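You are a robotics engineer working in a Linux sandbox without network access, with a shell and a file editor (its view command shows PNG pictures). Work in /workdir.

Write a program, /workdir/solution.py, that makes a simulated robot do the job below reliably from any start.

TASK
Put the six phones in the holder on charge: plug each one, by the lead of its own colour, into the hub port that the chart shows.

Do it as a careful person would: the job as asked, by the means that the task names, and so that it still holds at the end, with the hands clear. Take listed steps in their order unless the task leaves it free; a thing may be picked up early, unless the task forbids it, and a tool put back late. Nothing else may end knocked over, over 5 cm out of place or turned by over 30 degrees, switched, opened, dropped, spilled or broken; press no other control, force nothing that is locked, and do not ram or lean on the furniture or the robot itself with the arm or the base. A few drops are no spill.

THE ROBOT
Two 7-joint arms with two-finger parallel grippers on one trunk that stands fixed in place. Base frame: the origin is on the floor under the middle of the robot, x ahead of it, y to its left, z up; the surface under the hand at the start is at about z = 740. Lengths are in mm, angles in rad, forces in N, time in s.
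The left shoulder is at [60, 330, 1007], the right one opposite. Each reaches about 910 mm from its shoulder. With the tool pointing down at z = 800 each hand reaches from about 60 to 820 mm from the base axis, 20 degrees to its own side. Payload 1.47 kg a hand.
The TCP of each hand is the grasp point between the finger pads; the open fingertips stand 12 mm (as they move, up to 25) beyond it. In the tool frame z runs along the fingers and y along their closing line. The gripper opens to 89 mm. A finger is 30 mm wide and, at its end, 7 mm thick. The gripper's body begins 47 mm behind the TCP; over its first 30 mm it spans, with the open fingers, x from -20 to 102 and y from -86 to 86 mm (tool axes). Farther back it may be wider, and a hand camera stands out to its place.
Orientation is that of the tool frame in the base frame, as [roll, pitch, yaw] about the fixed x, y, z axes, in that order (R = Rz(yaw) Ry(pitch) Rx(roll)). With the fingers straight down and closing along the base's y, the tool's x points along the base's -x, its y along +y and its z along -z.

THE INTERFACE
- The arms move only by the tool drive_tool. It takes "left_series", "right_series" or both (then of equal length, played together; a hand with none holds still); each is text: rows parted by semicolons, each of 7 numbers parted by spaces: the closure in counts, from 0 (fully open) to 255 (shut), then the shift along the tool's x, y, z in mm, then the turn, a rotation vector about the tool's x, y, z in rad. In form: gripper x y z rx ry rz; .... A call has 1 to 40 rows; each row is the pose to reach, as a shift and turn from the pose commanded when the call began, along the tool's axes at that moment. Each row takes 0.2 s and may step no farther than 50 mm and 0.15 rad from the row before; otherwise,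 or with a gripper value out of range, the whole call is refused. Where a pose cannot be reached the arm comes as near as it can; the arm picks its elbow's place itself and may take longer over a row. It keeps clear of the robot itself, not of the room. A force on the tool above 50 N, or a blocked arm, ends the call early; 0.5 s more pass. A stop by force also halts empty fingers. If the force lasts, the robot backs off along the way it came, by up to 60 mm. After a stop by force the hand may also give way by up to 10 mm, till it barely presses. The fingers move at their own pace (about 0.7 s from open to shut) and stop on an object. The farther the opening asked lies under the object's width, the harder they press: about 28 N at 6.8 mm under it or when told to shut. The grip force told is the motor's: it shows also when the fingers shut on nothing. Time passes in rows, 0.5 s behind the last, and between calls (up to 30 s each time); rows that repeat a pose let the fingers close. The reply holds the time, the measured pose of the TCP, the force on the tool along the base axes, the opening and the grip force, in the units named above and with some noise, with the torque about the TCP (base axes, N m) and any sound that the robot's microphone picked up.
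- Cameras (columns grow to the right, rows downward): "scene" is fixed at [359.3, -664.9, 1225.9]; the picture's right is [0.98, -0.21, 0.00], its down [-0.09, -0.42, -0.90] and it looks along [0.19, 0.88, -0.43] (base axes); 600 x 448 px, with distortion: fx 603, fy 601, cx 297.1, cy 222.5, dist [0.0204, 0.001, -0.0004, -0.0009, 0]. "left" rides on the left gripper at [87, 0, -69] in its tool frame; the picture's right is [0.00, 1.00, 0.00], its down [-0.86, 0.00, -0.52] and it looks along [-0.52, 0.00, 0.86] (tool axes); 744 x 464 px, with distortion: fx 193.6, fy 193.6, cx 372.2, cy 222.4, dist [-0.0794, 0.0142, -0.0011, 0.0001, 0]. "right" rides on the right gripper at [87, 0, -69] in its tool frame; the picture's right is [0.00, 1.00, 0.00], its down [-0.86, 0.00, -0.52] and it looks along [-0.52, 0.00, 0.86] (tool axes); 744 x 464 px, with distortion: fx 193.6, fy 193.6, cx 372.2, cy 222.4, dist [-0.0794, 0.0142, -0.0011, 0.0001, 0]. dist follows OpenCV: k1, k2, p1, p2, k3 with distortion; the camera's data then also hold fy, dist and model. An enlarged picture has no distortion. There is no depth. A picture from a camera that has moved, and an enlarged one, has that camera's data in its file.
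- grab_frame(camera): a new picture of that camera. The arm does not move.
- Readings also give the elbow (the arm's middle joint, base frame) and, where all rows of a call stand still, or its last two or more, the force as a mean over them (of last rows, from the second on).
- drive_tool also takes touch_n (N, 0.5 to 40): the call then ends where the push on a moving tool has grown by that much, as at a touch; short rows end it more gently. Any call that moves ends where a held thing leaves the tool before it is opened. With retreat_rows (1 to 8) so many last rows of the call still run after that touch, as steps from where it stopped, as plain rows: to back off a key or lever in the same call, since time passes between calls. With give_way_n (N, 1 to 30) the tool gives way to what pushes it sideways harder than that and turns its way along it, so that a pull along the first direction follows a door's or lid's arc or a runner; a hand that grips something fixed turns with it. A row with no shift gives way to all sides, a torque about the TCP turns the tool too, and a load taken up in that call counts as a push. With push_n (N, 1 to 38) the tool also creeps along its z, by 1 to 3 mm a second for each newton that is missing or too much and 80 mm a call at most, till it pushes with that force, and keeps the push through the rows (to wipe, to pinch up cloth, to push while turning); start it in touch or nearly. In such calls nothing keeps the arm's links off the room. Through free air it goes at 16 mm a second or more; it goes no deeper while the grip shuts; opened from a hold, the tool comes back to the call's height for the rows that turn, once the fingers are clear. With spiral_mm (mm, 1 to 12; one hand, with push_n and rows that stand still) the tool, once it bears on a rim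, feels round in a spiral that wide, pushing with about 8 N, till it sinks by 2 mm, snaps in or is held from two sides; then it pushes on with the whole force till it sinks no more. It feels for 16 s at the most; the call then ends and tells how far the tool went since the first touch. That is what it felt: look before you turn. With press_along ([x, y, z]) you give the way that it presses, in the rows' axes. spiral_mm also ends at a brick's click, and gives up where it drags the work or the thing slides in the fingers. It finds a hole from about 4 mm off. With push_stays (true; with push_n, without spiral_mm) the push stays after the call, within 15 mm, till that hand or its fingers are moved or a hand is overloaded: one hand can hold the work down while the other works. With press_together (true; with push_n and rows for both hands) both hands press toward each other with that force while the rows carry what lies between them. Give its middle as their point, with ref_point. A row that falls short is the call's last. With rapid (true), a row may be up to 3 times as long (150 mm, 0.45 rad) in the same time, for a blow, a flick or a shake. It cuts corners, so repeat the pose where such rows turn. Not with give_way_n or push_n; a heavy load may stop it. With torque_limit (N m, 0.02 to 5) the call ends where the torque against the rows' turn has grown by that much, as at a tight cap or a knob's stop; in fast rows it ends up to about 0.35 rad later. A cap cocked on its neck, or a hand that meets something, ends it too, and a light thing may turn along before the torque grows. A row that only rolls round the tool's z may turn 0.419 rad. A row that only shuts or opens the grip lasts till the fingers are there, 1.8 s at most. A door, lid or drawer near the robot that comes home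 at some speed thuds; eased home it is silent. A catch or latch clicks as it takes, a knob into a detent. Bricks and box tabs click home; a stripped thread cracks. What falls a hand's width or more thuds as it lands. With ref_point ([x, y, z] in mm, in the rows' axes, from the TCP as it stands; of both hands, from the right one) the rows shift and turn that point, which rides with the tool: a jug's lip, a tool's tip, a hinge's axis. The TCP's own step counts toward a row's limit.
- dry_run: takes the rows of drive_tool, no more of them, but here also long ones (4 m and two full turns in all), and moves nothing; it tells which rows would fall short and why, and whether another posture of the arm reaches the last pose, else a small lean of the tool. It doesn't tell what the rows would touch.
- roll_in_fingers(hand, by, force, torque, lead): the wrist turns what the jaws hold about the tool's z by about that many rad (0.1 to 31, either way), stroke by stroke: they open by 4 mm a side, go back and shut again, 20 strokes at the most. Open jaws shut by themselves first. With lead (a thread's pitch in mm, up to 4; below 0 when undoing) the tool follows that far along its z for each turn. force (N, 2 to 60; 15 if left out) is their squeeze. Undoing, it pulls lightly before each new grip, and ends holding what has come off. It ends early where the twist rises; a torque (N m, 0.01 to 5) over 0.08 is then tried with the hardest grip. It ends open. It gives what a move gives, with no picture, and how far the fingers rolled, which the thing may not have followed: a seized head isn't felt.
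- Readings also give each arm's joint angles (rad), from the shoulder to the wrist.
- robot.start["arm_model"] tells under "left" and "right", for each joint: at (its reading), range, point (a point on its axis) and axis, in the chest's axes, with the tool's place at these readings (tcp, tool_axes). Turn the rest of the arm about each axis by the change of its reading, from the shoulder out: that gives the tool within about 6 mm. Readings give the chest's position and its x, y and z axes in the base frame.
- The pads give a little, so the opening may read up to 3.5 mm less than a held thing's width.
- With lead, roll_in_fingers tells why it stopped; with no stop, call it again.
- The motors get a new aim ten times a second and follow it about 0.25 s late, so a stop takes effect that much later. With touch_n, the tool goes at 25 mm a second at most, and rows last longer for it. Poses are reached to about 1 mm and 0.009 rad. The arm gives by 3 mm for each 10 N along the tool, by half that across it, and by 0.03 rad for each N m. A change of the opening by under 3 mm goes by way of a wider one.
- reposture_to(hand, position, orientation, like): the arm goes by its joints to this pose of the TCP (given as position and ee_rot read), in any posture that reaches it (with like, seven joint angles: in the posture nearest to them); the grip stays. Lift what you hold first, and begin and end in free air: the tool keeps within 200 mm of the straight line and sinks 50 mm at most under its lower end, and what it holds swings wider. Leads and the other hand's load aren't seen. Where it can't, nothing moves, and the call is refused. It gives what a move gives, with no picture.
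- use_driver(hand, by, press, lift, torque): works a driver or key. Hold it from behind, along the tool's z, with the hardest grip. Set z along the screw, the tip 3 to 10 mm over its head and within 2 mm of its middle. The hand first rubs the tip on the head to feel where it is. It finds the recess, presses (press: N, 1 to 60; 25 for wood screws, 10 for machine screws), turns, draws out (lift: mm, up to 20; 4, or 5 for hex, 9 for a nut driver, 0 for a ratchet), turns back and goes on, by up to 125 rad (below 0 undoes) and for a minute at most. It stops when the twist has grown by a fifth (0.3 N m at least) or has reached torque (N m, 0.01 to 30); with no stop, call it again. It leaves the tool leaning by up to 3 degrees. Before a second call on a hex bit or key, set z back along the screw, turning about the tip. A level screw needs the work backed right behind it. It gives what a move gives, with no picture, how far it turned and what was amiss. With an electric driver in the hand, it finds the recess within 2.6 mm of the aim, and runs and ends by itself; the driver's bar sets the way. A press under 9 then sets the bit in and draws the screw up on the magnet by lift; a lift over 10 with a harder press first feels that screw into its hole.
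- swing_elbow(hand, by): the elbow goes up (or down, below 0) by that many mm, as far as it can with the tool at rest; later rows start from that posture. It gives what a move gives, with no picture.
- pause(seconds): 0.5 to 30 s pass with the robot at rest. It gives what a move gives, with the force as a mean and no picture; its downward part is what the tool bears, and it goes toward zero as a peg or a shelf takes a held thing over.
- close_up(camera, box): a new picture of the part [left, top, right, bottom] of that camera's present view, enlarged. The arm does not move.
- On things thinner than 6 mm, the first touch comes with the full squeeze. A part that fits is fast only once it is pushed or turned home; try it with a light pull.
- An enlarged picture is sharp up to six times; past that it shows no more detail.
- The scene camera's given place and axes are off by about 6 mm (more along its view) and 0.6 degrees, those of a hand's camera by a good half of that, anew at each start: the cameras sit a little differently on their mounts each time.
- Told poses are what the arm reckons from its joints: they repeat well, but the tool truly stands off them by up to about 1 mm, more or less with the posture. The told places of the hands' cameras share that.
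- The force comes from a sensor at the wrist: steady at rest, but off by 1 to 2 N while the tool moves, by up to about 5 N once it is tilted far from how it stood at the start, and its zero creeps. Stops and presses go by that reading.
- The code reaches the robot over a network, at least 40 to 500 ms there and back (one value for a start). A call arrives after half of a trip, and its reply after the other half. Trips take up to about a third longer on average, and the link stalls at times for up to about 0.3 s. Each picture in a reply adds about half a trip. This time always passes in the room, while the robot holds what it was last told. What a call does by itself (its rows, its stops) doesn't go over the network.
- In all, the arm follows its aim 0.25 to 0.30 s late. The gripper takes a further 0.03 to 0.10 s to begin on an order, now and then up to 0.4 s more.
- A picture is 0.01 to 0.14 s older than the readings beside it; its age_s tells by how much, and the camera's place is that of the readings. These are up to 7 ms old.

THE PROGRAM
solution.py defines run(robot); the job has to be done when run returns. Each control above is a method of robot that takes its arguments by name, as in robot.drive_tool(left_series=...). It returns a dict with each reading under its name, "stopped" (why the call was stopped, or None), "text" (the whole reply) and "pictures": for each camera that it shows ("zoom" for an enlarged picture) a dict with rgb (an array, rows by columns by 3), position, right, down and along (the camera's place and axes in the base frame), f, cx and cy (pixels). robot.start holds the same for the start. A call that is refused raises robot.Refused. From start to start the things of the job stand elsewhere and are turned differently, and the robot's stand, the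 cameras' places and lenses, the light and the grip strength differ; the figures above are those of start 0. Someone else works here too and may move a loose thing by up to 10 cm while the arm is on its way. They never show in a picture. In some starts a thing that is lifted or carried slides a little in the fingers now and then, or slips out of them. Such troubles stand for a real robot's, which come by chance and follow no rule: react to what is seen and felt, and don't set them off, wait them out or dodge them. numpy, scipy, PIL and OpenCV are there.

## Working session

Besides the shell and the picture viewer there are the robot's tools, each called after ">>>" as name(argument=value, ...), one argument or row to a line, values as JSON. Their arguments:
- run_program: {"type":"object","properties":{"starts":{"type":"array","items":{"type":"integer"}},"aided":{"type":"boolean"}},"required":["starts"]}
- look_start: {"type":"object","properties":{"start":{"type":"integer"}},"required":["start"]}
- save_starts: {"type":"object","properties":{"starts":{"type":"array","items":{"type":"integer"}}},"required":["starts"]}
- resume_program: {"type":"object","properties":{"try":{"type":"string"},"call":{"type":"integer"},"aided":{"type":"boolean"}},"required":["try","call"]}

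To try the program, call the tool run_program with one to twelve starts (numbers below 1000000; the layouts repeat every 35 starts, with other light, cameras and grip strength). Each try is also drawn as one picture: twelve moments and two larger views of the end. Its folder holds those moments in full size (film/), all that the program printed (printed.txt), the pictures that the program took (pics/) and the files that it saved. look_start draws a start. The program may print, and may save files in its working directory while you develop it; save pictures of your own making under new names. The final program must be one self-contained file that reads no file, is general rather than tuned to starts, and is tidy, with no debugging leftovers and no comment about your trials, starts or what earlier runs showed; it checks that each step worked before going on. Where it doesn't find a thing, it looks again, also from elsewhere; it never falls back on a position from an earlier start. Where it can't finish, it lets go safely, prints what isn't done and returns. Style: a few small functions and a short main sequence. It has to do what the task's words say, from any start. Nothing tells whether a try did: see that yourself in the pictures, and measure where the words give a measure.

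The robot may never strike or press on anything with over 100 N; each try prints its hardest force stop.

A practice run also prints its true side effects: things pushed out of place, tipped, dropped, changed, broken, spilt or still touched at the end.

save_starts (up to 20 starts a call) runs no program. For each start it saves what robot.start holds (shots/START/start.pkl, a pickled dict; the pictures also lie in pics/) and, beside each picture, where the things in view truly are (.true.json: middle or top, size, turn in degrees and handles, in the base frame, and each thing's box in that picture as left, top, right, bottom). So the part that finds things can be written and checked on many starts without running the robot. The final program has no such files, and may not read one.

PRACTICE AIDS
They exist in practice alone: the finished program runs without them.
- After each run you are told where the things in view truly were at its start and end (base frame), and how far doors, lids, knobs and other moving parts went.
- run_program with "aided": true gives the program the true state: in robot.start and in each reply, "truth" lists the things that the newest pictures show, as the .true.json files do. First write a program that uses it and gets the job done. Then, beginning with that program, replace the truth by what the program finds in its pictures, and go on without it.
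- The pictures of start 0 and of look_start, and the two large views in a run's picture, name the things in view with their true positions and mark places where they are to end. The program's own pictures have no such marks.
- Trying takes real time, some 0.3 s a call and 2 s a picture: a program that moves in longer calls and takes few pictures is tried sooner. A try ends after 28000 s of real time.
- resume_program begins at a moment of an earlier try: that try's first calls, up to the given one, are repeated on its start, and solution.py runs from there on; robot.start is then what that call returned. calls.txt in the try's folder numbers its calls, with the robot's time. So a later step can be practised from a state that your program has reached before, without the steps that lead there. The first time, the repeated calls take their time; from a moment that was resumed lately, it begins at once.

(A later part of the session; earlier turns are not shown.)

```bash
cd /workdir; cat src/a_head.py src/b_arm.py src/y_main.py src/dev.py src/z_dev.py
```

```text
import itertools
from collections import namedtuple

import cv2
import numpy as np
from scipy.optimize import least_squares, linear_sum_assignment
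from scipy.spatial.transform import Rotation as Rot

X, Y, Z = np.eye(3)
TABLE = 740.0
PAINTS = {"red": (0.62, 0.17, 0.15), "blue": (0.16, 0.28, 0.54), "green": (0.19, 0.47, 0.27),
          "yellow": (0.88, 0.71, 0.13), "purple": (0.52, 0.35, 0.75), "white": (1.0, 1.0, 1.0)}

# A plug: width, thickness and length of its body, radius of its edges, length of its tip, size of its socket.
Kind = namedtuple("Kind", "name width thick length radius tip socket")
WIDE = Kind("wide", 16.05, 9.0, 28.0, 1.9, 9.0, (6.6, 14.2))
FLAT = Kind("flat", 13.1, 8.0, 26.0, 1.9, 7.0, (5.0, 10.5))
ROUND = Kind("round", 10.15, 10.15, 27.5, 5.07, 12.0, (4.8, 4.8))
CABLE = Kind("cable", 4.0, 4.0, 36.0, 2.0, 0.0, None)
STEPS, ROUNDS = 20, 2  # A lead gets so many steps in a row, and so many such rounds.
BEVEL = 1.8
PORTS = np.outer(85 - 34 * np.arange(6), Y)


class Setback(Exception):
    """A step did not work out."""


def need(outcome, otherwise):
    """The outcome of a step, which has to be a good one."""
    if not outcome:
        raise Setback(otherwise)
    return outcome


def attempt(step, *arguments):
    """Takes a step; returns what went wrong in it, or None."""
    try:
        step(*arguments)
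    except Setback as setback:
        note('SETBACK', setback) #DEV
        return str(setback)
    return None


def unit(v):
    return np.asarray(v, float) / np.linalg.norm(v)


def turn(vector):
    return Rot.from_rotvec(vector).as_matrix()


def frame(z, x):
    """The rotation with this z axis whose x axis lies nearest to x."""
    z = unit(z)
    x = unit(x - z * np.dot(x, z))
    return np.column_stack([x, np.cross(z, x), z])


ARM = np.s_[-6:]  # Of the balls that cover an arm, those behind its hand.


class Chain:
    """Kinematics of one arm."""

    def __init__(self, start, side):
        model = start["arm_model"][side]
        chest, origin = np.array(start["chest axes"]).T, np.array(start["chest position"])
        self.zero, self.range = np.array(model["at"]), np.array(model["range"])
        self.range[3] = 0.75, 3.08  # The elbow is kept from being stretched out or folded up.
        self.points = np.array(model["point"]) @ chest.T + origin
        self.axes = np.array([unit(chest @ a) for a in model["axis"]])
        self.tcp, self.tool = chest @ model["tcp"] + origin, chest @ np.array(model["tool_axes"]).T

    def forward(self, q):
        """The TCP, the tool's axes and each joint's point and axis, for one posture or an array of them."""
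        steps = turn(((q - self.zero)[..., None] * self.axes).reshape(-1, 3)).reshape(*q.shape, 3, 3)
        R, t, points, axes = np.broadcast_to(np.eye(3), (*q.shape[:-1], 3, 3)), 0, [], []
        for point, axis, step in zip(self.points, self.axes, np.moveaxis(steps, -3, 0)):
            points.append(R @ point + t)
            axes.append(R @ axis)
            R = R @ step
            t = points[-1] - R @ point
        return R @ self.tcp + t, R @ self.tool, np.array(points), np.array(axes)

    def offset(self, q, p, R):
        """How far a posture misses a pose, how each joint moves the tool, and the joints' points and axes."""
        at, tool, points, axes = self.forward(q)
        miss = np.r_[p - at, 300 * Rot.from_matrix(R @ tool.T).as_rotvec()]
        return miss, np.vstack([np.cross(axes, at - points).T, 300 * axes.T]), points, axes

    def follow(self, q, p, R):
        """The postures that a straight move to a pose goes through, and how far the last one misses it."""
        path = []
        for remaining in [*range(10, 0, -1), 1, 1]:
            miss, J, _, _ = self.offset(q, p, R)
            q = q + np.linalg.solve(J.T @ J + 30 * np.eye(7), J.T @ miss / remaining)
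            path.append(q)
        return np.array(path), np.linalg.norm(miss)

    def inverse(self, p, R, seed, wall):
        """Joints near the seed for a pose, clear of their limits and of the wall, and how far they miss it."""
        q, low, high = seed.copy(), self.range[:, 0] + 0.3, self.range[:, 1] - 0.3
        stay = np.array([1, 1, 4, 1, 1, 1, 1.0])
        for _ in range(60):
            miss, J, points, axes = self.offset(q, p, R)
            over = np.clip(q, low, high) - q
            elbow = points[3] + 100 * axes[3]
            outward, beyond = np.cross(axes, elbow - points)[:, 1] * (np.arange(7) < 3), elbow[1] + 75 - wall
            H = J.T @ J + np.diag(stay + 400 * (over != 0) + 30) + 0.01 * np.outer(outward, outward) * (beyond > 0)
            step = np.linalg.solve(H, J.T @ miss + stay * (seed - q) + 400 * over - 0.01 * outward * max(beyond, 0))
            q = q + step * min(1, 0.4 / np.abs(step).max())
            if np.abs(step).max() < 1e-3:
                break
        return q, np.linalg.norm(miss)

    def legal(self, q):
        return (q > self.range[:, 0] + 0.12).all() and (q < self.range[:, 1] - 0.12).all()

    def elbow(self, q):
        return self.forward(q)[2][3]

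    def outermost(self, q):
        """How far to the left the elbow's housing gets in some postures."""
        _, _, points, axes = self.forward(q)
        return np.max(points[3, ..., 1] + 100 * axes[3, ..., 1]) + 45

    def strain(self, q):
        """How awkward a posture is: near a limit, wrist straight, elbow low or far out."""
        elbow = self.elbow(q)
        room = np.minimum(q - self.range[:, 0], self.range[:, 1] - q)
        shortfalls = [*(6 * (0.45 - room)), 8 * (0.4 - abs(q[5])), (1080 - elbow[2]) / 50, (abs(elbow[1]) - 400) / 25]
        return np.sum(np.maximum(shortfalls, 0) ** 2) + 0.2 * q[2] ** 2

    def postures(self, p, R, wall):
        """All distinct postures that reach a pose."""
        wrist = p - 247 * R[:, 2] - self.points[0]
        heading, found = np.arctan2(wrist[1], wrist[0]) * self.axes[0, 2], []
        wrists = (0, 1), (0, -0.7), (1.7, 0.9), (-1.7, 0.9)
        arms = [(swivel, 0.3, *wrist) for swivel in (0, 0.9, -0.9) for wrist in wrists] + [(-1.1, 1, -2.3, 0.6), (1.1, 1, 2.3, 0.6)]
        for swivel, q2, q5, q6 in arms:
            seed = np.array([heading - swivel, q2, swivel, 1.9, q5, q6, 0])
            _, tool, _, axes = self.forward(seed)
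            roll = np.arctan2(np.cross(tool[:, 0], R[:, 0]) @ axes[6], tool[:, 0] @ R[:, 0])
            for seed[6] in [roll] + [roll - 2 * np.pi * np.sign(roll)] * int(abs(roll) > 2.3):
                q, miss = self.inverse(p, R, seed, wall)
                if miss < 2.5 and self.legal(q) and all(np.abs(q - other).max() > 0.4 for other in found):
                    found.append(q)
        return found

    def balls(self, q, opening):
        """Middles and radii of balls that cover the hand, the wrist and the elbow."""
        p, R, points, axes = self.forward(q)
        middles, radii = hand_balls(p, R, opening)
        arm = [points[5] + 45 * axes[5], points[5] - 45 * axes[5], (points[3] + 2 * points[5]) / 3,
               (2 * points[3] + points[5]) / 3, points[3], points[3] + 100 * axes[3]]
        return np.concatenate([middles, np.stack(arm, -2)], -2), np.r_[radii, 45, 45, 55, 55, 55, 55]

    def bulk(self, q, opening):
        """The larger of those balls, and more for the upper arm and its column."""
        middles, radii = self.balls(q, opening)
        shoulder = self.points[1]
        upper = [*np.linspace(shoulder, self.elbow(q), 3, endpoint=False), shoulder - 100 * Z, shoulder - 200 * Z]
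        return np.vstack([middles[-12:], upper]), np.r_[radii[-12:], np.full(len(upper), 50)]

    def effort(self, q0, q1):
        """How much the joints and the tool turn between two postures."""
        tools = Rot.from_matrix(self.forward(np.linspace(q0, q1, 9))[1])
        return 0.05 * np.abs(q1 - q0).sum() + 0.5 * (tools[1:] * tools[:-1].inv()).magnitude().sum()


def between(postures, count):
    """The postures with so many steps from each to the next."""
    return np.vstack([np.linspace(a, b, count, endpoint=False) for a, b in zip(postures, postures[1:])] + [postures[-1]])


def hand_balls(p, R, opening):
    half = opening / 2
    side = [(11, half + 3.5, 20, 4), (-11, half + 3.5, 20, 4), (8, half + 7, 8, 7.5), (-8, half + 7, 8, 7.5),
            (0, half + 6, -16, 14), (0, 0.7 * half + 44, -42, 12), (0, 26, -68, 27), (0, 20, -115, 34)]
    balls = np.array([(x, s * y, z, r) for x, y, z, r in side for s in (1, -1)]
                     + [(-40, 0, -98, 24), (95, 0, -80, 24), (0, 0, -175, 45), (0, 0, -247, 45)])
    return p[..., None, :] + balls[:, :3] @ R.swapaxes(-1, -2), balls[:, 3]


class Hand:
    """One arm with its gripper and camera."""

    def __init__(self, robot, side, bench):
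        self.robot, self.side, self.bench, self.chain = robot, side, bench, Chain(robot.start, side)
        self.sign, self.closure, self.other = 1 if side == "left" else -1, 0, None
        self.held, self.firm = None, False  # The plug in the tool's frame, and whether it can be plugged in like that.
        self.mount, self.white = np.zeros(6), np.full(3, 210.0)
        self.read(robot.start)
        self.lens = robot.start["pictures"][side]
        eye, axes = View(self.lens, self).told
        self.camera = self.R.T @ (eye - self.p), self.R.T @ axes

    def read(self, reply):
        get = lambda name: np.array(reply[f"{self.side}_{name}"], float)
        self.p, self.R = get("position"), Rot.from_euler("xyz", get("ee_rot")).as_matrix()
        self.q, self.force, self.width = get("joint angles"), get("force"), float(get("width"))
        self.stopped = reply["stopped"]
        self.reply = reply #DEV

    def keeps(self, reply):
        """Reads a reply, and tells whether what the hand held is still held as it was."""
        self.read(reply)
        if self.held and (self.width < 1.2 or self.firm and abs(self.width - self.held.kind.width) > 1.3):
            self.held, self.firm = self.held if self.width >= 1.2 else None, False
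            return False
        return True

    def hear(self, reply):
        """Takes in the readings after a move, which must not have lost a plug or run into something."""
        self.bench.sounds += str(reply.get("heard"))
        own, other = self.keeps(reply), self.other.keeps(reply)
        need(own and (other or self.held), "a plug slipped in the fingers")
        need(not any(word in (self.stopped or "") for word in ("limit", "blocked")), "the arm ran into something")

    def move(self, p=None, R=None, opening=None, step=35.0, rest=0, **options):
        """A straight move of the TCP, after which `rest` rows stand still."""
        if p is not None:
            path, _ = self.chain.follow(self.q, p, self.R if R is None else R)
            need(self.chain.outermost(path) < max(self.bench.wall, self.chain.outermost(self.q) + 1), "the elbow has no room")
        if opening is not None:
            self.closure = int(np.clip(round(255 * (1 - opening / 88.7)), 0, 255))
        shift = np.zeros(3) if p is None else self.R.T @ (p - self.p)
        spin = np.zeros(3) if R is None else Rot.from_matrix(self.R.T @ R).as_rotvec()
        count = int(min(40 - rest, max(np.linalg.norm(shift) / step, np.linalg.norm(spin) / 0.14) + 1))
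        shares = [*np.linspace(0, 1, count + 1)[1:], *[1] * rest]
        rows = [f"{self.closure} " + " ".join(f"{v:.4f}" for v in s * np.r_[shift, spin]) for s in shares]
        self.hear(self.robot.drive_tool(**{f"{self.side}_series": "; ".join(rows)}, **options))
        log('move', self, p, R, options) #DEV

    def room(self, q):
        """How far each part of the arm stays from solid things and the other arm, and from the finished leads."""
        middles, radii = self.chain.balls(q, self.width)
        others, sizes = self.other.chain.bulk(self.other.q, self.other.width)
        apart = (np.linalg.norm(middles[..., None, :] - others, axis=-1) - sizes - 55).min(-1)
        boxes = np.array([*self.bench.boxes, block(self.chain.points[1], [-60, -60], [60, 60, 0])])
        solid = np.min([distance(middles, boxes), middles[..., 2] - TABLE, apart], axis=0)
        return np.array([solid, distance(middles, self.bench.arches)]) - radii

    def reaches(self, p, R, q, margin, parts=slice(None)):
        """Whether the arm gets from a posture to a pose nearby, and keeps so far from solid things there."""
        q, miss = self.chain.inverse(p, R, q, self.bench.wall)
        return miss < 3 and self.chain.legal(q) and self.room(q)[0, parts].min() > margin

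    def choices(self, p, R):
        """The postures for a pose, and those near the wall once more with the elbow farther in."""
        chain, wall = self.chain, self.bench.wall
        found = chain.postures(p, R, wall)
        return found + [chain.inverse(p, R, q, wall - 50)[0] for q in found if chain.outermost(q) > wall - 80]

    def glide(self, postures, R, *places):
        """Where straight moves through some places take those of the postures whose arm stays clear on the way."""
        for p in places:
            paths = [self.chain.follow(q, p, R) for q in postures]
            postures = [path[-1] for path, miss in paths
                        if miss < 3 and self.chain.legal(path) and self.room(path)[0, :, ARM].min() > 0]
        return postures

    def route(self, goal, arch):
        """Postures on a clear way to a goal posture, on which the TCP arches up by about so much; or None."""
        shares, chain = np.linspace(0, 1, 7)[:, None], self.chain
        line = self.q + shares * (goal - self.q)
        start, finish = chain.forward(line[[0, -1]])[0]
        wanted = start + shares * (finish - start) + 4 * arch * shares * (1 - shares) * Z
        least = np.minimum(self.room(line[[0, -1]]).min(1, keepdims=True), 22) - 8
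        bent = lambda v: line + np.pad(v.reshape(-1, 7), ((1, 1), (0, 0)))

        def costs(v):
            q = bent(v)
            tight = np.maximum(least + 6 - self.room(between(q, 3)), 0)
            beyond = q - np.clip(q, chain.range[:, 0] + 0.12, chain.range[:, 1] - 0.12)
            terms = np.diff(q, axis=0), (chain.forward(q)[0] - wanted) / 200, tight / 10, 10 * beyond
            return np.concatenate([term.ravel() for term in terms])

        def direct(q):
            stray = np.linalg.norm(chain.forward(np.linspace(q[0], q[-1], len(q)))[0] - chain.forward(q)[0], axis=1)
            return stray.max() < 35 and (self.room(np.linspace(q[0], q[-1], 6 * len(q))) > least).all()

        easy = direct(line) and np.linalg.norm(chain.forward(line)[0] - wanted, axis=1).max() < 45
        q = line if easy else bent(least_squares(costs, np.zeros(35), max_nfev=12, ftol=0.01).x)
        route = []
        while len(q) > 1:
            stop = next((i for i in range(len(q) - 1, 0, -1) if direct(q[:i + 1])), None)
            if stop is None:
                return None
            route.append(q[stop])
            q = q[stop:]
        return route

    def reposture(self, q, pose=None, splits=3):
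        """One move by the joints, in parts if it is refused as a whole; tells whether it got there."""
        p, R = pose or self.chain.forward(q)[:2]
        try:
            self.hear(self.robot.reposture_to(hand=self.side, position=p.tolist(), like=q.tolist(),
                                              orientation=Rot.from_matrix(R).as_euler("xyz").tolist()))
            log('repo', self, p, R, np.round(q - self.q, 2)) #DEV
        except self.robot.Refused:
            note('REFUSED', splits, self.side, self.q, q, self.other.q) #DEV
            if splits:
                return self.reposture((self.q + q) / 2, None, splits - 1) and self.reposture(q, pose, splits - 1)
            self.move(p, R)
        return not self.stopped and np.linalg.norm(self.p - p) < 15

    def travel(self, p, R, goals=None):
        """A move through free air to a pose; tells whether it got there."""
        goals = self.chain.postures(p, R, self.bench.wall) if goals is None else goals
        goals = [q for q in goals if self.room(q)[0].min() > 3]
        for goal in sorted(goals, key=lambda q: self.chain.strain(q) + self.chain.effort(self.q, q))[:3]:
            route = self.route(goal, 0) or self.route(goal, 150)
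            if not route: note('NOROUTE', self.side, self.q, goal) #DEV
            if route and all(self.reposture(q) for q in route[:-1]) and self.reposture(goal, (p, R)):
                return True
        note('NOTRAVEL', self.side, p, R.ravel(), len(goals)) #DEV
        return False

    def shift(self, p, R):
        """A short move through free air that keeps the arm's posture; tells whether it got there."""
        return self.reaches(p, R, self.q, 3) and self.travel(p, R, [self.chain.inverse(p, R, self.q, self.bench.wall)[0]])

    def aim(self, eye, target, up=X):
        """Carries the camera to a place from which it looks at a target."""
        R = frame(target - eye, np.cross(target - eye, up)) @ self.camera[1].T
        return self.travel(eye - R @ self.camera[0], R)

    def look(self, points, margin=6):
        """An enlarged picture that holds the given points."""
        whole = View(self.lens, self)
        whole.told = self.p + self.R @ self.camera[0], self.R @ self.camera[1]
        pixels, size = whole.place(self.mount).project(points), np.array(whole.rgb.shape[1::-1], float)
        half = size * np.clip(np.max((np.ptp(pixels, axis=0) / 2 + margin) / size), 1 / 12, 0.4)
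        middle = np.clip((pixels.min(0) + pixels.max(0)) / 2, half, size - half)
        box = [int(round(v)) for v in (*(middle - half), *(middle + half))]
        reply = self.robot.close_up(camera=self.side, box=box)
        self.reply = {**self.reply, 'truth': reply.get('truth')} #DEV
        return View(reply["pictures"]["zoom"], self)


def connect_all(hands):
    """Connects lead after lead, those that failed last, and looks at the plugs when one popped out and at the end."""
    bench = hands[0].bench
    for _ in range(ROUNDS * len(PAINTS)):
        waiting = [lead for lead in bench.leads if not lead.done and lead.failures < ROUNDS]
        if not waiting:
            return
        bench.sounds = ""
        connect(min(waiting, key=lambda lead: lead.failures))
        if "pop" in bench.sounds or all(lead.done or lead.failures == ROUNDS for lead in waiting):
            note('===== all inspect 0', hands[0].reply['t'], 'call', _CALLS[0]) #DEV
            for hand in hands:
                attempt(inspect, hand)


def report(leads, trouble):
    for colour in sorted(set(PAINTS) - {lead.colour for lead in leads}):
        print(f"Not done: the {colour} lead; {trouble}.")
    for lead in leads:
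        for end in lead.loose:
            print(f"Not done: {end}; {lead.trouble or 'it came out again'}.")
            note("Not done:", end, lead.trouble) #DEV


def run(robot):
    bench = Bench()
    left, right = hands = [Hand(robot, side, bench) for side in ("left", "right")]
    left.other, right.other = right, left
    trouble = attempt(survey, hands) and attempt(survey, hands)
    connect_all(hands)
    for hand in hands:
        if bench.hub is not None:
            attempt(park, hand)
    report(bench.leads, trouble)
import pickle, time
_T0 = time.time()
_LOG = open('log.txt', 'w') if __name__ != 'lib' else None
def note(*a):
    print(*a, file=_LOG, flush=True)
def log(kind, h, p, R, extra=''):
    e = '' if R is None else np.round(Rot.from_matrix(h.R.T @ R).as_rotvec(), 3)
    note(f"  {kind} {h.side[0]} t={h.reply['t']} rt={time.time()-_T0:.0f} p={h.p} err={'' if p is None else np.round(h.p - p, 1)} {e} F={h.force} w={h.width} q={np.round(h.q,2)} {extra}", (h.stopped or '')[:160], *[f'{k}: {v}' for k, v in h.reply.items() if not k.startswith(('left', 'right', 'chest', 'text', 'truth', 'stopped', 'pictures', 'arm_model')) and k != 't'])
def dump(name, v, **kw):
    d = dict(v.__dict__); d['paints'] = {}; ok, d['rgb'] = cv2.imencode('.png', v.rgb[..., ::-1]); d.update(kw)
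    for k in ('plugs',):
        if k in d: d[k] = [(p.colour, p.kind.name, p.at, p.axes, p.score) for p in d[k]]
    if 'guess' in d: p = d['guess']; d['guess'] = (p.colour, p.kind.name, p.at, p.axes, p.score)
    pickle.dump(d, open(name + '.pkl', 'wb'))


_N = [0]
def tag():
    _N[0] += 1
    return f'{_N[0]:03d}'
def brief(p):
    a = p.axes[:, 0]
    return f"{p.colour} {p.kind.name} {np.round(p.at, 1)} yaw={np.degrees(np.arctan2(a[1], a[0])):.0f} dip={np.degrees(np.arcsin(-a[2])):.0f} roll={np.degrees(np.arcsin(p.axes[2, 1])):.0f} s={p.score:.2f}"
def truth_of(view, p, hand=None):
    for t in (hand.reply.get('truth') if hand else view.truths) or []:
        if t['name'] == f"{p.colour} {'wide' if p.kind is WIDE else 'small'} plug":
            return f"TRUE {t['centre']} yaw {t['yaw']} tilt {t['tilt']} z {t['foot_top_z']}" + ('' if hand or not hasattr(p, 'axes') else f" err {np.round(p.at + p.axes[:, 0] * (p.kind.tip - t['size'][2] / 2) - t['centre'], 1)}")
    return ''




_run = run
_CALLS = [0]
class _Count:
    def __init__(self, robot): self.r = robot; self.start = robot.start; self.Refused = robot.Refused
    def __getattr__(self, name):
        def call(**kw):
            out = getattr(self.r, name)(**kw); _CALLS[0] += 1
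            if out.get('heard') and 'snap' != out['heard']: note('HEARD', out['heard'])
            if out.get('t', 0) > 1000: raise TimeoutError('dev limit')
            return out
        return call
def run(robot):
    import traceback
    np.set_printoptions(precision=2, suppress=True, linewidth=250)
    try:
        _run(_Count(robot))
    except Exception:
        note(traceback.format_exc()); print('CRASH', traceback.format_exc().strip().split('\n')[-1][:200])
    note('END cpu', round(time.process_time()), 'real', round(time.time() - _T0))
```

```bash
cd /workdir; cat src/c_view.py src/d_bench.py src/e_plug.py src/f_lead.py src/f_survey.py
```

```text
class View:
    """A picture of a hand's camera, placed with the correction of that camera's mount."""

    def __init__(self, picture, hand):
        self.rgb, self.white, self.paints = np.asarray(picture["rgb"]), hand.white, {}
        self.focal = np.array([picture["f"], picture.get("fy", picture["f"])])
        self.centre = np.array([picture["cx"], picture["cy"]])
        self.dist = np.array(picture.get("dist", np.zeros(5)), float)
        self.told = np.array(picture["position"]), np.column_stack([picture[k] for k in ("right", "down", "along")])
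        self.place(hand.mount)
        self.tool, self.mount, self.truths = (hand.p.copy(), hand.R.copy()), hand.mount.copy(), hand.reply.get('truth') #DEV

    def place(self, mount):
        self.eye, self.axes = self.told[0] + self.told[1] @ mount[:3], self.told[1] @ turn(mount[3:])
        return self

    def project(self, points):
        local = (np.asarray(points, float) - self.eye) @ self.axes
        xy = local[..., :2] / np.maximum(local[..., 2:], 1)
        r2 = np.minimum((xy ** 2).sum(-1, keepdims=True), 9)
        k1, k2, p1, p2, _ = self.dist
        xy = xy * (1 + k1 * r2 + k2 * r2 ** 2 + 2 * (xy @ [p2, p1])[..., None]) + r2 * [p2, p1]
        return xy * self.focal + self.centre

    def ray(self, point):
        return unit(point - self.eye)

    def shows(self, points):
        pixels = self.project(points)
        return ((pixels > 0) & (pixels < self.rgb.shape[1::-1])).all(-1)

    def sample(self, points, image):
        return pick(image, self.project(points))

    def paint(self, colour):
        """For each pixel about 1 where it shows that colour, and about 0 elsewhere."""
        if colour not in self.paints:
            rgb = cv2.GaussianBlur(self.rgb.astype(np.float32), (0, 0), 0.7) / self.white
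            light = rgb.mean(-1)
            tint = (rgb - light[..., None]) / (light[..., None] + 0.04)
            if colour == "white":
                amount = light * (2.9 - 5.4 * np.linalg.norm(tint, axis=-1)) - 0.5
            else:
                hue = np.array(PAINTS[colour]) / np.mean(PAINTS[colour]) - 1
                along, across = tint @ unit(hue), tint @ unit(np.cross(hue, np.ones(3)))
                amount = (along - 1.3 * abs(across)) / np.linalg.norm(hue) * 1.4
            self.paints[colour] = np.clip(amount, 0, 1).astype(np.float32)
        return self.paints[colour]


def pick(image, pixels):
    flat = pixels.reshape(-1, pixels.shape[-2], 2).astype(np.float32)
    values = cv2.remap(image, flat, None, cv2.INTER_LINEAR, borderMode=cv2.BORDER_REPLICATE)
    return values.reshape(pixels.shape[:-1] + image.shape[2:])


def sheet(middle, half_height, half_width, step, up=X, left=Y):
    """A grid of points in a plane, laid out like a picture of it."""
    rows = step * np.arange(round(half_height / step), -round(half_height / step) - 1, -1)[:, None, None]
    columns = step * np.arange(round(half_width / step), -round(half_width / step) - 1, -1)[None, :, None]
    return middle + rows * up + columns * left


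def best_match(image, pattern, grid):
    """The grid point on which a pattern fits the image best, and how well."""
    _, score, _, (column, row) = cv2.minMaxLoc(cv2.matchTemplate(image, pattern, cv2.TM_CCOEFF_NORMED))
    return grid[row + pattern.shape[0] // 2, column + pattern.shape[1] // 2], score


def around(middle, *half):
    """The corners of a box."""
    return middle + np.array(list(itertools.product(*[(-h, h) for h in half])))


def distance(points, boxes):
    """How far points lie from the nearest of some boxes; below zero within one."""
    out = np.maximum(boxes[:, 0] - points[..., None, :], points[..., None, :] - boxes[:, 1])
    return (np.linalg.norm(np.maximum(out, 0), axis=-1) + np.minimum(out.max(-1), 0)).min(-1)


def block(top, low, high):
    """A box that stands on the floor, with its sides and top given from a point."""
    return [[*(top[:2] + low), 0], top + high]


class Bench:
    """What stands on the table, as boxes: the solid things, and the arches of the finished leads."""

    def __init__(self):
        self.hub, self.heading, self.wall, self.leads, self.sounds = None, 0.0, 450.0, [], ""
        self.boxes = self.arches = np.full((1, 2, 3), -1e4)

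    def update(self):
        hub, tops = self.hub, np.array([lead.phone.at for lead in self.leads]).reshape(-1, 3)
        self.wall = hub[1] + 435
        boxes = [block(hub, [-41, -107], [31, 107, 0]), block(hub, [130, -229], [192, 229, 16]),
                 block(hub, [275, -330], [900, 900, 900]), block(hub, [-900, 435], [900, 900, 900]),
                 block(hub, [-170, -900], [900, -385, -5])]
        boxes += [block(top, [-8, -38], [8, 38, 0]) for top in tops]
        for way in (1, -1):
            if ((tops[:, 1] - hub[1]) * way > 0).sum() < len(PAINTS) / 2:
                boxes.append(block(hub + 112 * way * Y, [150, -112], [172, 112, 102]))
        for end in (end for lead in self.leads for end in lead.ends if end.done):
            boxes += [block(end.at, [-5, -8], [5, 8, 36]), block(end.at, [-2, -2], [2, 2, 75])]
        arches = [block(at, [-35, -40], [35, 40, 85]) for lead in self.leads if lead.done
                  for at in np.linspace(lead.port.at, lead.phone.at, 3)]
        self.boxes, self.arches = np.array(boxes), np.array(arches or boxes[:1])

    def landing(self, eye, point, height):
        """Where a thing of that height would lie if it shows in line with a point; None if it would hang."""
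        levels = np.arange(TABLE + 70, TABLE - 0.5, -1.0)
        line = eye + (point - eye) * ((levels + height - eye[2]) / (point[2] - eye[2]))[:, None]
        inside = np.r_[distance(line - height * Z, self.boxes) < 0, True]
        at = line[max(inside.argmax() - 1, 0)]
        resting = at[2] < TABLE + 1 + height or distance(at - (height + 2) * Z, self.boxes) < -0.5
        return at if resting and distance(np.linspace(at + 3 * Z, eye, 80), self.boxes).min() > 0 else None


# A plug's place is the middle of its body's front face; its axes are its way, its width and its thickness.
Plug = namedtuple("Plug", "colour kind at axes score", defaults=[0.0])
HANGING = [10, 10, 10, 0.4, 0.2, 0.2]


def body_points(kind):
    """Points on the rounded rims of a plug's body, in its own axes."""
    angles = np.radians(np.arange(7.5, 360, 15))
    ways = np.c_[np.cos(angles), np.sin(angles)]
    core = np.sign(ways) * (np.array([kind.width, kind.thick]) / 2 - kind.radius)
    rims = []
    for bend in np.radians([0, 30, 60, 90]):
        back, rim = BEVEL * (1 - np.sin(bend)), core + ways * (kind.radius - BEVEL * (1 - np.cos(bend)))
        rims += [np.c_[np.full(len(rim), x), rim] for x in (-back, back - kind.length)]
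    return np.vstack(rims)


def outline(view, plug, count=72):
    """Evenly spread points on the body's outline in a view, in its own axes, with their outward ways."""
    points = body_points(plug.kind)
    pixels = view.project(plug.at + points @ plug.axes.T)
    hull = cv2.convexHull(pixels.astype(np.float32), returnPoints=False)[:, 0]
    hull = np.r_[hull, hull[0]]
    sides = np.diff(pixels[hull], axis=0)
    run = np.r_[0, np.cumsum(np.linalg.norm(sides, axis=1))]
    marks = (np.arange(count) + 0.5) / count * run[-1]
    way = sides[np.searchsorted(run, marks) - 1]
    normals = np.c_[way[:, 1], -way[:, 0]] / np.linalg.norm(way, axis=1, keepdims=True)
    return np.column_stack([np.interp(marks, run, column) for column in points[hull].T]), normals


def edges(view, colour, pixels, normals, reach):
    """How many pixels out along each normal the colour ends, and how plainly."""
    steps = np.linspace(-reach, reach, 41)
    lines = pixels[:, None] + steps[:, None] * normals[:, None]
    gap = max(1.5, reach / 8) * normals[:, None]
    paint, rgb = view.paint(colour), view.rgb.astype(np.float32)
    jump = np.linalg.norm(pick(rgb, lines - 0.6 * gap) - pick(rgb, lines + 0.6 * gap), axis=-1)
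    ends = np.clip(pick(paint, lines - 2 * gap) - pick(paint, lines + 2 * gap), 0, 1)
    best = (jump * ends ** 2 * (1 - 0.5 * (steps / reach) ** 2)).argmax(1)
    return steps[best], ends[np.arange(len(best)), best]


def outline_misses(view, plug, reach, between_fingers):
    """How far a shifted plug's outline lies from the edges near this one's, in units of blur, and their plainness."""
    scale = view.focal[0] / ((plug.at - view.eye) @ view.axes[:, 2])
    points, normals = outline(view, plug)
    points, normals = (part[abs(normals[:, 1]) >= 0.8 * between_fingers] for part in (points, normals))
    pixels, blur = view.project(plug.at + points @ plug.axes.T), 0.5 + 0.05 * scale
    out, plain = edges(view, plug.colour, pixels, normals, max(reach * scale, 2.0))
    misses = lambda plug: (((view.project(plug.at + points @ plug.axes.T) - pixels) * normals).sum(1) - out) / blur
    return misses, plain, np.full(len(plain), max(1, reach * scale / 6 / blur))


def fit_plug(views, guess, slack, between_fingers=False):
    """The plug whose outline fits some views best; slack tells how freely it shifts and turns about its own axes."""
    middle, stiff, v = guess.axes[:, 0] * -guess.kind.length / 2, 1 / np.square(slack), np.zeros(6)

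    def moved(v):
        spin = turn(guess.axes @ v[3:])
        return guess._replace(at=guess.at + guess.axes @ v[:3] + middle - spin @ middle, axes=spin @ guess.axes)

    for reach in (3.5, 2, 1.2, 0.8):
        misses, plain, loose = zip(*(outline_misses(view, moved(v), reach, between_fingers) for view in views))
        plain, loose = np.concatenate(plain), np.concatenate(loose)
        off = lambda v: np.concatenate([miss(moved(v)) for miss in misses])
        for _ in range(4):
            now = off(v)
            J = np.column_stack([(off(v + 1e-3 * e) - now) / 1e-3 for e in np.eye(6)])
            weight = plain / (loose ** 2 + now ** 2) / 4
            v = v - np.linalg.solve(J.T * weight @ J + np.diag(stiff), J.T * weight @ now + stiff * v)
    return moved(v)._replace(score=np.mean(np.minimum(2 * plain, 1) * np.exp(-0.5 * off(v) ** 2)))


def likely_places(view, grid, colour, cable=False):
    """Points of a millimetre grid at which a view shows a plug or a free stretch of cable, with heading and score."""
    paint = view.sample(grid, view.paint(colour))
    clutter = 4 * np.max([view.sample(grid, view.paint(c)) > 0.5 for c in PAINTS], axis=0) if cable else paint
    mean = lambda image, mask: cv2.filter2D(image.astype(np.float32), -1, mask / mask.sum())
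    x, y, _ = sheet(np.zeros(3), 28, 28, 1.0).transpose(2, 0, 1)
    headings, scores = np.radians(np.arange(0, 180, 15)), []
    for heading in headings:
        along, across = abs(x * np.cos(heading) + y * np.sin(heading)), abs(y * np.cos(heading) - x * np.sin(heading))
        body = (along < 13) & (across < (1.5 if cable else 5))
        beside = (along < 22) & (across < 13) & (across > (5 if cable else np.where(along < 18, 10, 4.5)))
        scores.append(mean(paint, body) - mean(clutter, beside))
    best = np.max(scores, axis=0) * cv2.erode(view.shows(grid).astype(np.uint8), np.ones((25, 25)))
    while best.max() > 0.33:
        row, column = np.unravel_index(best.argmax(), best.shape)
        yield grid[row, column], headings[np.argmax([score[row, column] for score in scores])], best[row, column]
        cv2.circle(best, (int(column), int(row)), 10, 0, -1)


def middle_of(plug):
    return plug.at - plug.kind.length / 2 * plug.axes[:, 0]


def flipped(plug):
    return plug._replace(at=plug.at - plug.kind.length * plug.axes[:, 0], axes=plug.axes * [-1, -1, 1])


def level_axes(plug):
    """The plug's way on the table, the way across it, and up."""
    return frame(Z, plug.axes[:, 0])


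def spans(plug):
    """How broad and how high the plug lies."""
    kind, (c, s) = plug.kind, abs(plug.axes[2, :0:-1])
    core = np.array([kind.width, kind.thick]) - 2 * kind.radius
    return core @ [[c, s], [s, c]] + 2 * kind.radius


def on_edge(plug):
    return plug.kind is not ROUND and abs(plug.axes[2, 1]) > 0.6


def footprint(plug, ahead, half_length, half_width):
    """Points in a level strip along a lying plug, about a place so far ahead of its front."""
    return sheet(plug.at + ahead * plug.axes[:, 0], half_length, half_width, 1.0, *level_axes(plug).T[:2])


def facing(view, plug):
    """The plug turned so that its lead is behind it; scored down unless its colour fills it and ends at its tip."""
    paint = lambda *strip: view.sample(footprint(*strip), view.paint(plug.colour))
    tail = lambda plug: paint(plug, -plug.kind.length - 11, 8, 2).max(1).mean()
    best = max(plug, flipped(plug), key=tail)
    filled = paint(best, -plug.kind.length / 2, 11, 3).mean()
    beyond = paint(best, 15, 2, 4).max(1).mean()
    return best._replace(score=best.score * min(1, 0.4 + tail(best)) * min(1, 0.3 + filled) * (1 - 0.5 * beyond))


def settle(view, colour, kinds, middle, way):
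    """The best fit of any of the kinds, flat or on edge, to a plug that lies about there."""
    fits = []
    for kind, roll, shift in itertools.product(kinds, (0, np.pi / 2), (-5, 0, 5)):
        if not (roll and kind is ROUND):
            raised = (view.eye - middle) / (view.eye - middle)[2] * (kind.width - kind.thick) / 2 * (roll > 0)
            guess = Plug(colour, kind, middle + raised + way * (kind.length / 2 + shift), frame(Z, way) @ turn(X * roll))
            fit = facing(view, fit_plug([view], guess, [5, 2, 5, 0.1, 0.2, 0.08] if roll else [5, 5, 2, 0.1, 0.08, 0.2]))
            fits.append(fit._replace(score=fit.score + 0.008 * (spans(fit)[0] - WIDE.width) - 0.05 * (roll > 0)))
    return max(fits, key=lambda plug: plug.score)


def distinct(plugs):
    """The plugs without those that lie where a better one does."""
    kept = []
    for plug in sorted(plugs, key=lambda plug: -plug.score):
        if all(np.linalg.norm(middle_of(plug) - middle_of(other)) > 11 for other in kept):
            kept.append(plug)
    return kept


def lying_places(view, bench, colour, cable):
    """Middles, ways and scores of the likely places on the table and on what stands there."""
    grid = sheet(np.array([*bench.hub[:2] + [45, 30], TABLE + 4]), 230, 410, 1.0)
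    for at, heading, score in likely_places(view, grid, colour, cable):
        middle = bench.landing(view.eye, at, 2 if cable else 4.5)
        if middle is not None and not (colour == "white" and np.all(abs(middle - bench.hub) < [45, 110, 15])):
            yield middle, turn(Z * heading)[:, 0], score


def lying_plugs(view, bench, colour, kinds):
    """The plugs of one colour that a view shows lying about, the plainest first."""
    places = itertools.islice(lying_places(view, bench, colour, False), 8)
    return [plug for plug in distinct(settle(view, colour, kinds, at, way) for at, way, _ in places) if plug.score > 0.45]


def lying_cable(view, bench, colour):
    """Stretches of the cable of one colour that a view shows lying free on the table."""
    return [Plug(colour, CABLE, at + CABLE.length / 2 * way, frame(Z, way), 0.8 * score)
            for at, way, score in itertools.islice(lying_places(view, bench, colour, True), 30)
            if score > 0.6 and at[2] < TABLE + 4 and at[0] > bench.hub[0] - 150]


def hanging_plug(views, colour, kind, spot, way):
    """The plug that two views from along a level way show hanging about a spot; or None."""
    left, fits = np.cross(Z, way), []
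    grid = sheet(spot + 20 * Z, 125, 110, 1.0, Z, left)
    for pair in itertools.product(*(list(itertools.islice(likely_places(view, grid, colour), 3)) for view in views)):
        middle, miss = crossing([(view.eye, place[0]) for view, place in zip(views, pair)])
        if miss < 4 and np.linalg.norm(middle - spot) < 150 and len(fits) < 12:
            down = (np.cos(pair[-1][1]) * Z + np.sin(pair[-1][1]) * left) * -np.sign(np.cos(pair[-1][1]))
            fits += [fit_plug(views, Plug(colour, kind, middle + 14 * down, frame(turn(down * roll) @ -way, down)), HANGING)
                     for roll in np.radians([0] if kind is ROUND else [0, 45, -45, 90])]
    return max((plug for plug in fits if plug.score > 0.4), key=lambda plug: plug.score, default=None)


def sideways_shift(view, plug):
    """How far across the line of sight a view shows a plug from where it is taken to be, and how plainly."""
    middle = middle_of(plug)
    axes, half = frame(view.ray(middle), Z).T[:2], np.array([17, plug.kind.width / 2 + 2])
    hull = cv2.convexHull(view.project(plug.at + body_points(plug.kind) @ plug.axes.T).round().astype(np.int32))
    shape = view.sample(sheet(middle, *half, 0.2, *axes), cv2.fillConvexPoly(np.zeros(view.rgb.shape[:2], np.float32), hull, 1))
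    grid = sheet(middle, *(half + [9, 2.4]), 0.2, *axes)
    at, score = best_match(view.sample(grid, view.paint(plug.colour)), shape, grid)
    return at - middle, score


class End:
    """One plug of a lead, with the socket that it belongs in, the colour round that socket and its hand."""

    def __init__(self, hand, colour, kind, at, face):
        self.hand, self.colour, self.kind, self.at, self.face, self.done = hand, colour, kind, at, face, False

    def __str__(self):
        return f"the {self.colour} lead's plug for the {'hub' if self.kind is WIDE else 'phone'}"


class Lead:
    """A lead with its two ends, the hub's first, and the hand on whose side it lies."""

    def __init__(self, hand, colour, port, socket, kind):
        self.hand, self.colour, self.moved, self.tried, self.failures, self.trouble = hand, colour, False, [], 0, None
        self.port, self.phone = End(hand.other, colour, WIDE, port, "white"), End(hand, colour, kind, socket, colour)
        self.ends = [self.port, self.phone]

    @property
    def loose(self):
        return [end for end in self.ends if not end.done]

    @property
    def done(self):
        return not self.loose


def rise(hand, height=TABLE + 175):
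    place = np.array([*hand.p[:2], height])
    if hand.p[2] < height and (hand.glide([hand.q], hand.R, place) or not hand.shift(place, hand.R)):
        hand.move(place, step=25)


def park(hand):
    """Takes the hand up and out of the way."""
    place = hand.bench.hub * [0, 1, 1] + [400, 310 * hand.sign, 260]
    if np.linalg.norm(hand.p - place) > 20:
        rise(hand)
        hand.travel(place, frame([0.2, 0, -1], X))


def sight_hub(hands):
    """A first place for the hub, from the pictures at the start or else from above the table."""
    hub, score = max((find_hub(View(hand.lens, hand)) for hand in hands), key=lambda found: found[1])
    for eye in ([480, 0, 1080], [420, -100, 1120], [540, 60, 1120]):
        if score < 0.62 and hands[0].aim(np.array(eye), np.array([*eye[:2], TABLE])):
            hub, score = find_hub(hands[0].look(around(np.array([*eye[:2], TABLE]), 400, 400, 0)))
    need(score >= 0.62, "the hub is not to be seen")
    return hub


def calibrate(hand):
    """Finds the camera's mount and colour cast, and the hub, from three views of the ports; returns the first."""
    bench, views, side = hand.bench, [], hand.sign * Y
    for eye, target, up in ((-60 * X + 70 * side + 200 * Z, -60 * X + 70 * side, X),
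                            (-110 * X + 20 * side + 190 * Z, 30 * X + 20 * side, X),
                            (-100 * X + 60 * side + 190 * Z, 40 * X + 60 * side, -X)):
        if hand.aim(bench.hub + eye, bench.hub + target, up):
            views.append(hand.look(around(bench.hub - 15 * X, 35, 125, 0)))
    hand.white = hub_white(need(views, "the hub is out of reach")[0], bench.hub)
    for view in views:
        view.white = hand.white
    hand.mount, bench.hub, heading = fit_ports(views, bench.hub)
    bench.heading = heading if abs(heading) > 0.02 else 0.0
    bench.update()
    return views[0].place(hand.mount)


def survey_phones(hand):
    """The sockets of the phones on the hand's side, from as many views as it takes."""
    hub, views, phones = hand.bench.hub, [], {}
    for x, y in ((130, 50), (130, 150), (100, 100), (150, 0)):
        if 2 * len(phones) < len(PAINTS) and hand.aim(hub + [x, y * hand.sign, 290], hub + [x + 30, y * hand.sign, 0]):
            views.append(hand.look(around(hub + [160, 110 * hand.sign, 95], 20, 115, 0)))
            phones = {c: s for c, s in find_phones(views, hub).items() if (s[0][1] - hub[1]) * hand.sign > 0}
    return phones


def survey_chart(hand, hub_view):
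    """The port for each colour."""
    bench = hand.bench
    for eye in ([0, 0, 290], [40, -50, 320], [-40, 30, 260]):
        if hand.aim(bench.hub + eye, bench.hub + [330, 0, 50]):
            chart = hand.look(bench.hub + np.array([[290, 280, 80], [290, -280, 80], [370, 0, 370]]))
            ports = read_chart(chart, hub_view, bench.hub + PORTS @ turn(Z * bench.heading).T)
            if ports:
                return ports
    raise Setback("the chart cannot be read")


def survey(hands):
    """Finds the hub, the phones and the chart, and lists the leads from the middle outward."""
    bench, phones = hands[0].bench, {}
    if bench.hub is None:
        bench.hub = sight_hub(hands)
        bench.update()
    for hand in hands:
        park(hand.other)
        hub_view = calibrate(hand)
        phones[hand] = survey_phones(hand)
    ports = survey_chart(hand, hub_view)
    leads = [Lead(hand, colour, ports[colour], *socket) for hand in hands for colour, socket in phones[hand].items()]
    bench.leads = sorted(leads, key=lambda lead: abs(lead.phone.at[1] - bench.hub[1] + 15))
    bench.update()
    need(len(leads) == len(PAINTS), "its phone is not to be seen")


def sits(view, end):
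    """Whether a view shows an end's plug standing over its socket."""
    body = sheet(end.at + 20 * Z, 6, 3, 1.0, Z, Y)
    dump(f'{tag()}_inspect_{end.colour}', view, socket=end.at); note('inspect', end, round(find_socket(view, end.at, end.kind, end.face, 3)[1], 2), round(float(view.sample(body, view.paint(end.colour)).mean()), 2)) #DEV
    return find_socket(view, end.at, end.kind, end.face, 3)[1] < 0.85 and view.sample(body, view.paint(end.colour)).max() > 0.3


def inspect(hand):
    """Looks whether the plugs of the leads on the hand's side are still in their sockets."""
    bench = hand.bench
    park(hand.other)
    need(hand.aim(bench.hub + [0, 70 * hand.sign, 330], bench.hub + [70, 70 * hand.sign, 0]), "there is no view")
    for end in (end for lead in bench.leads if lead.hand is hand for end in lead.ends if end.done):
        end.done = sits(hand.look(around(end.at + 15 * Z, 15, 15, 25)), end)
    bench.update()
```

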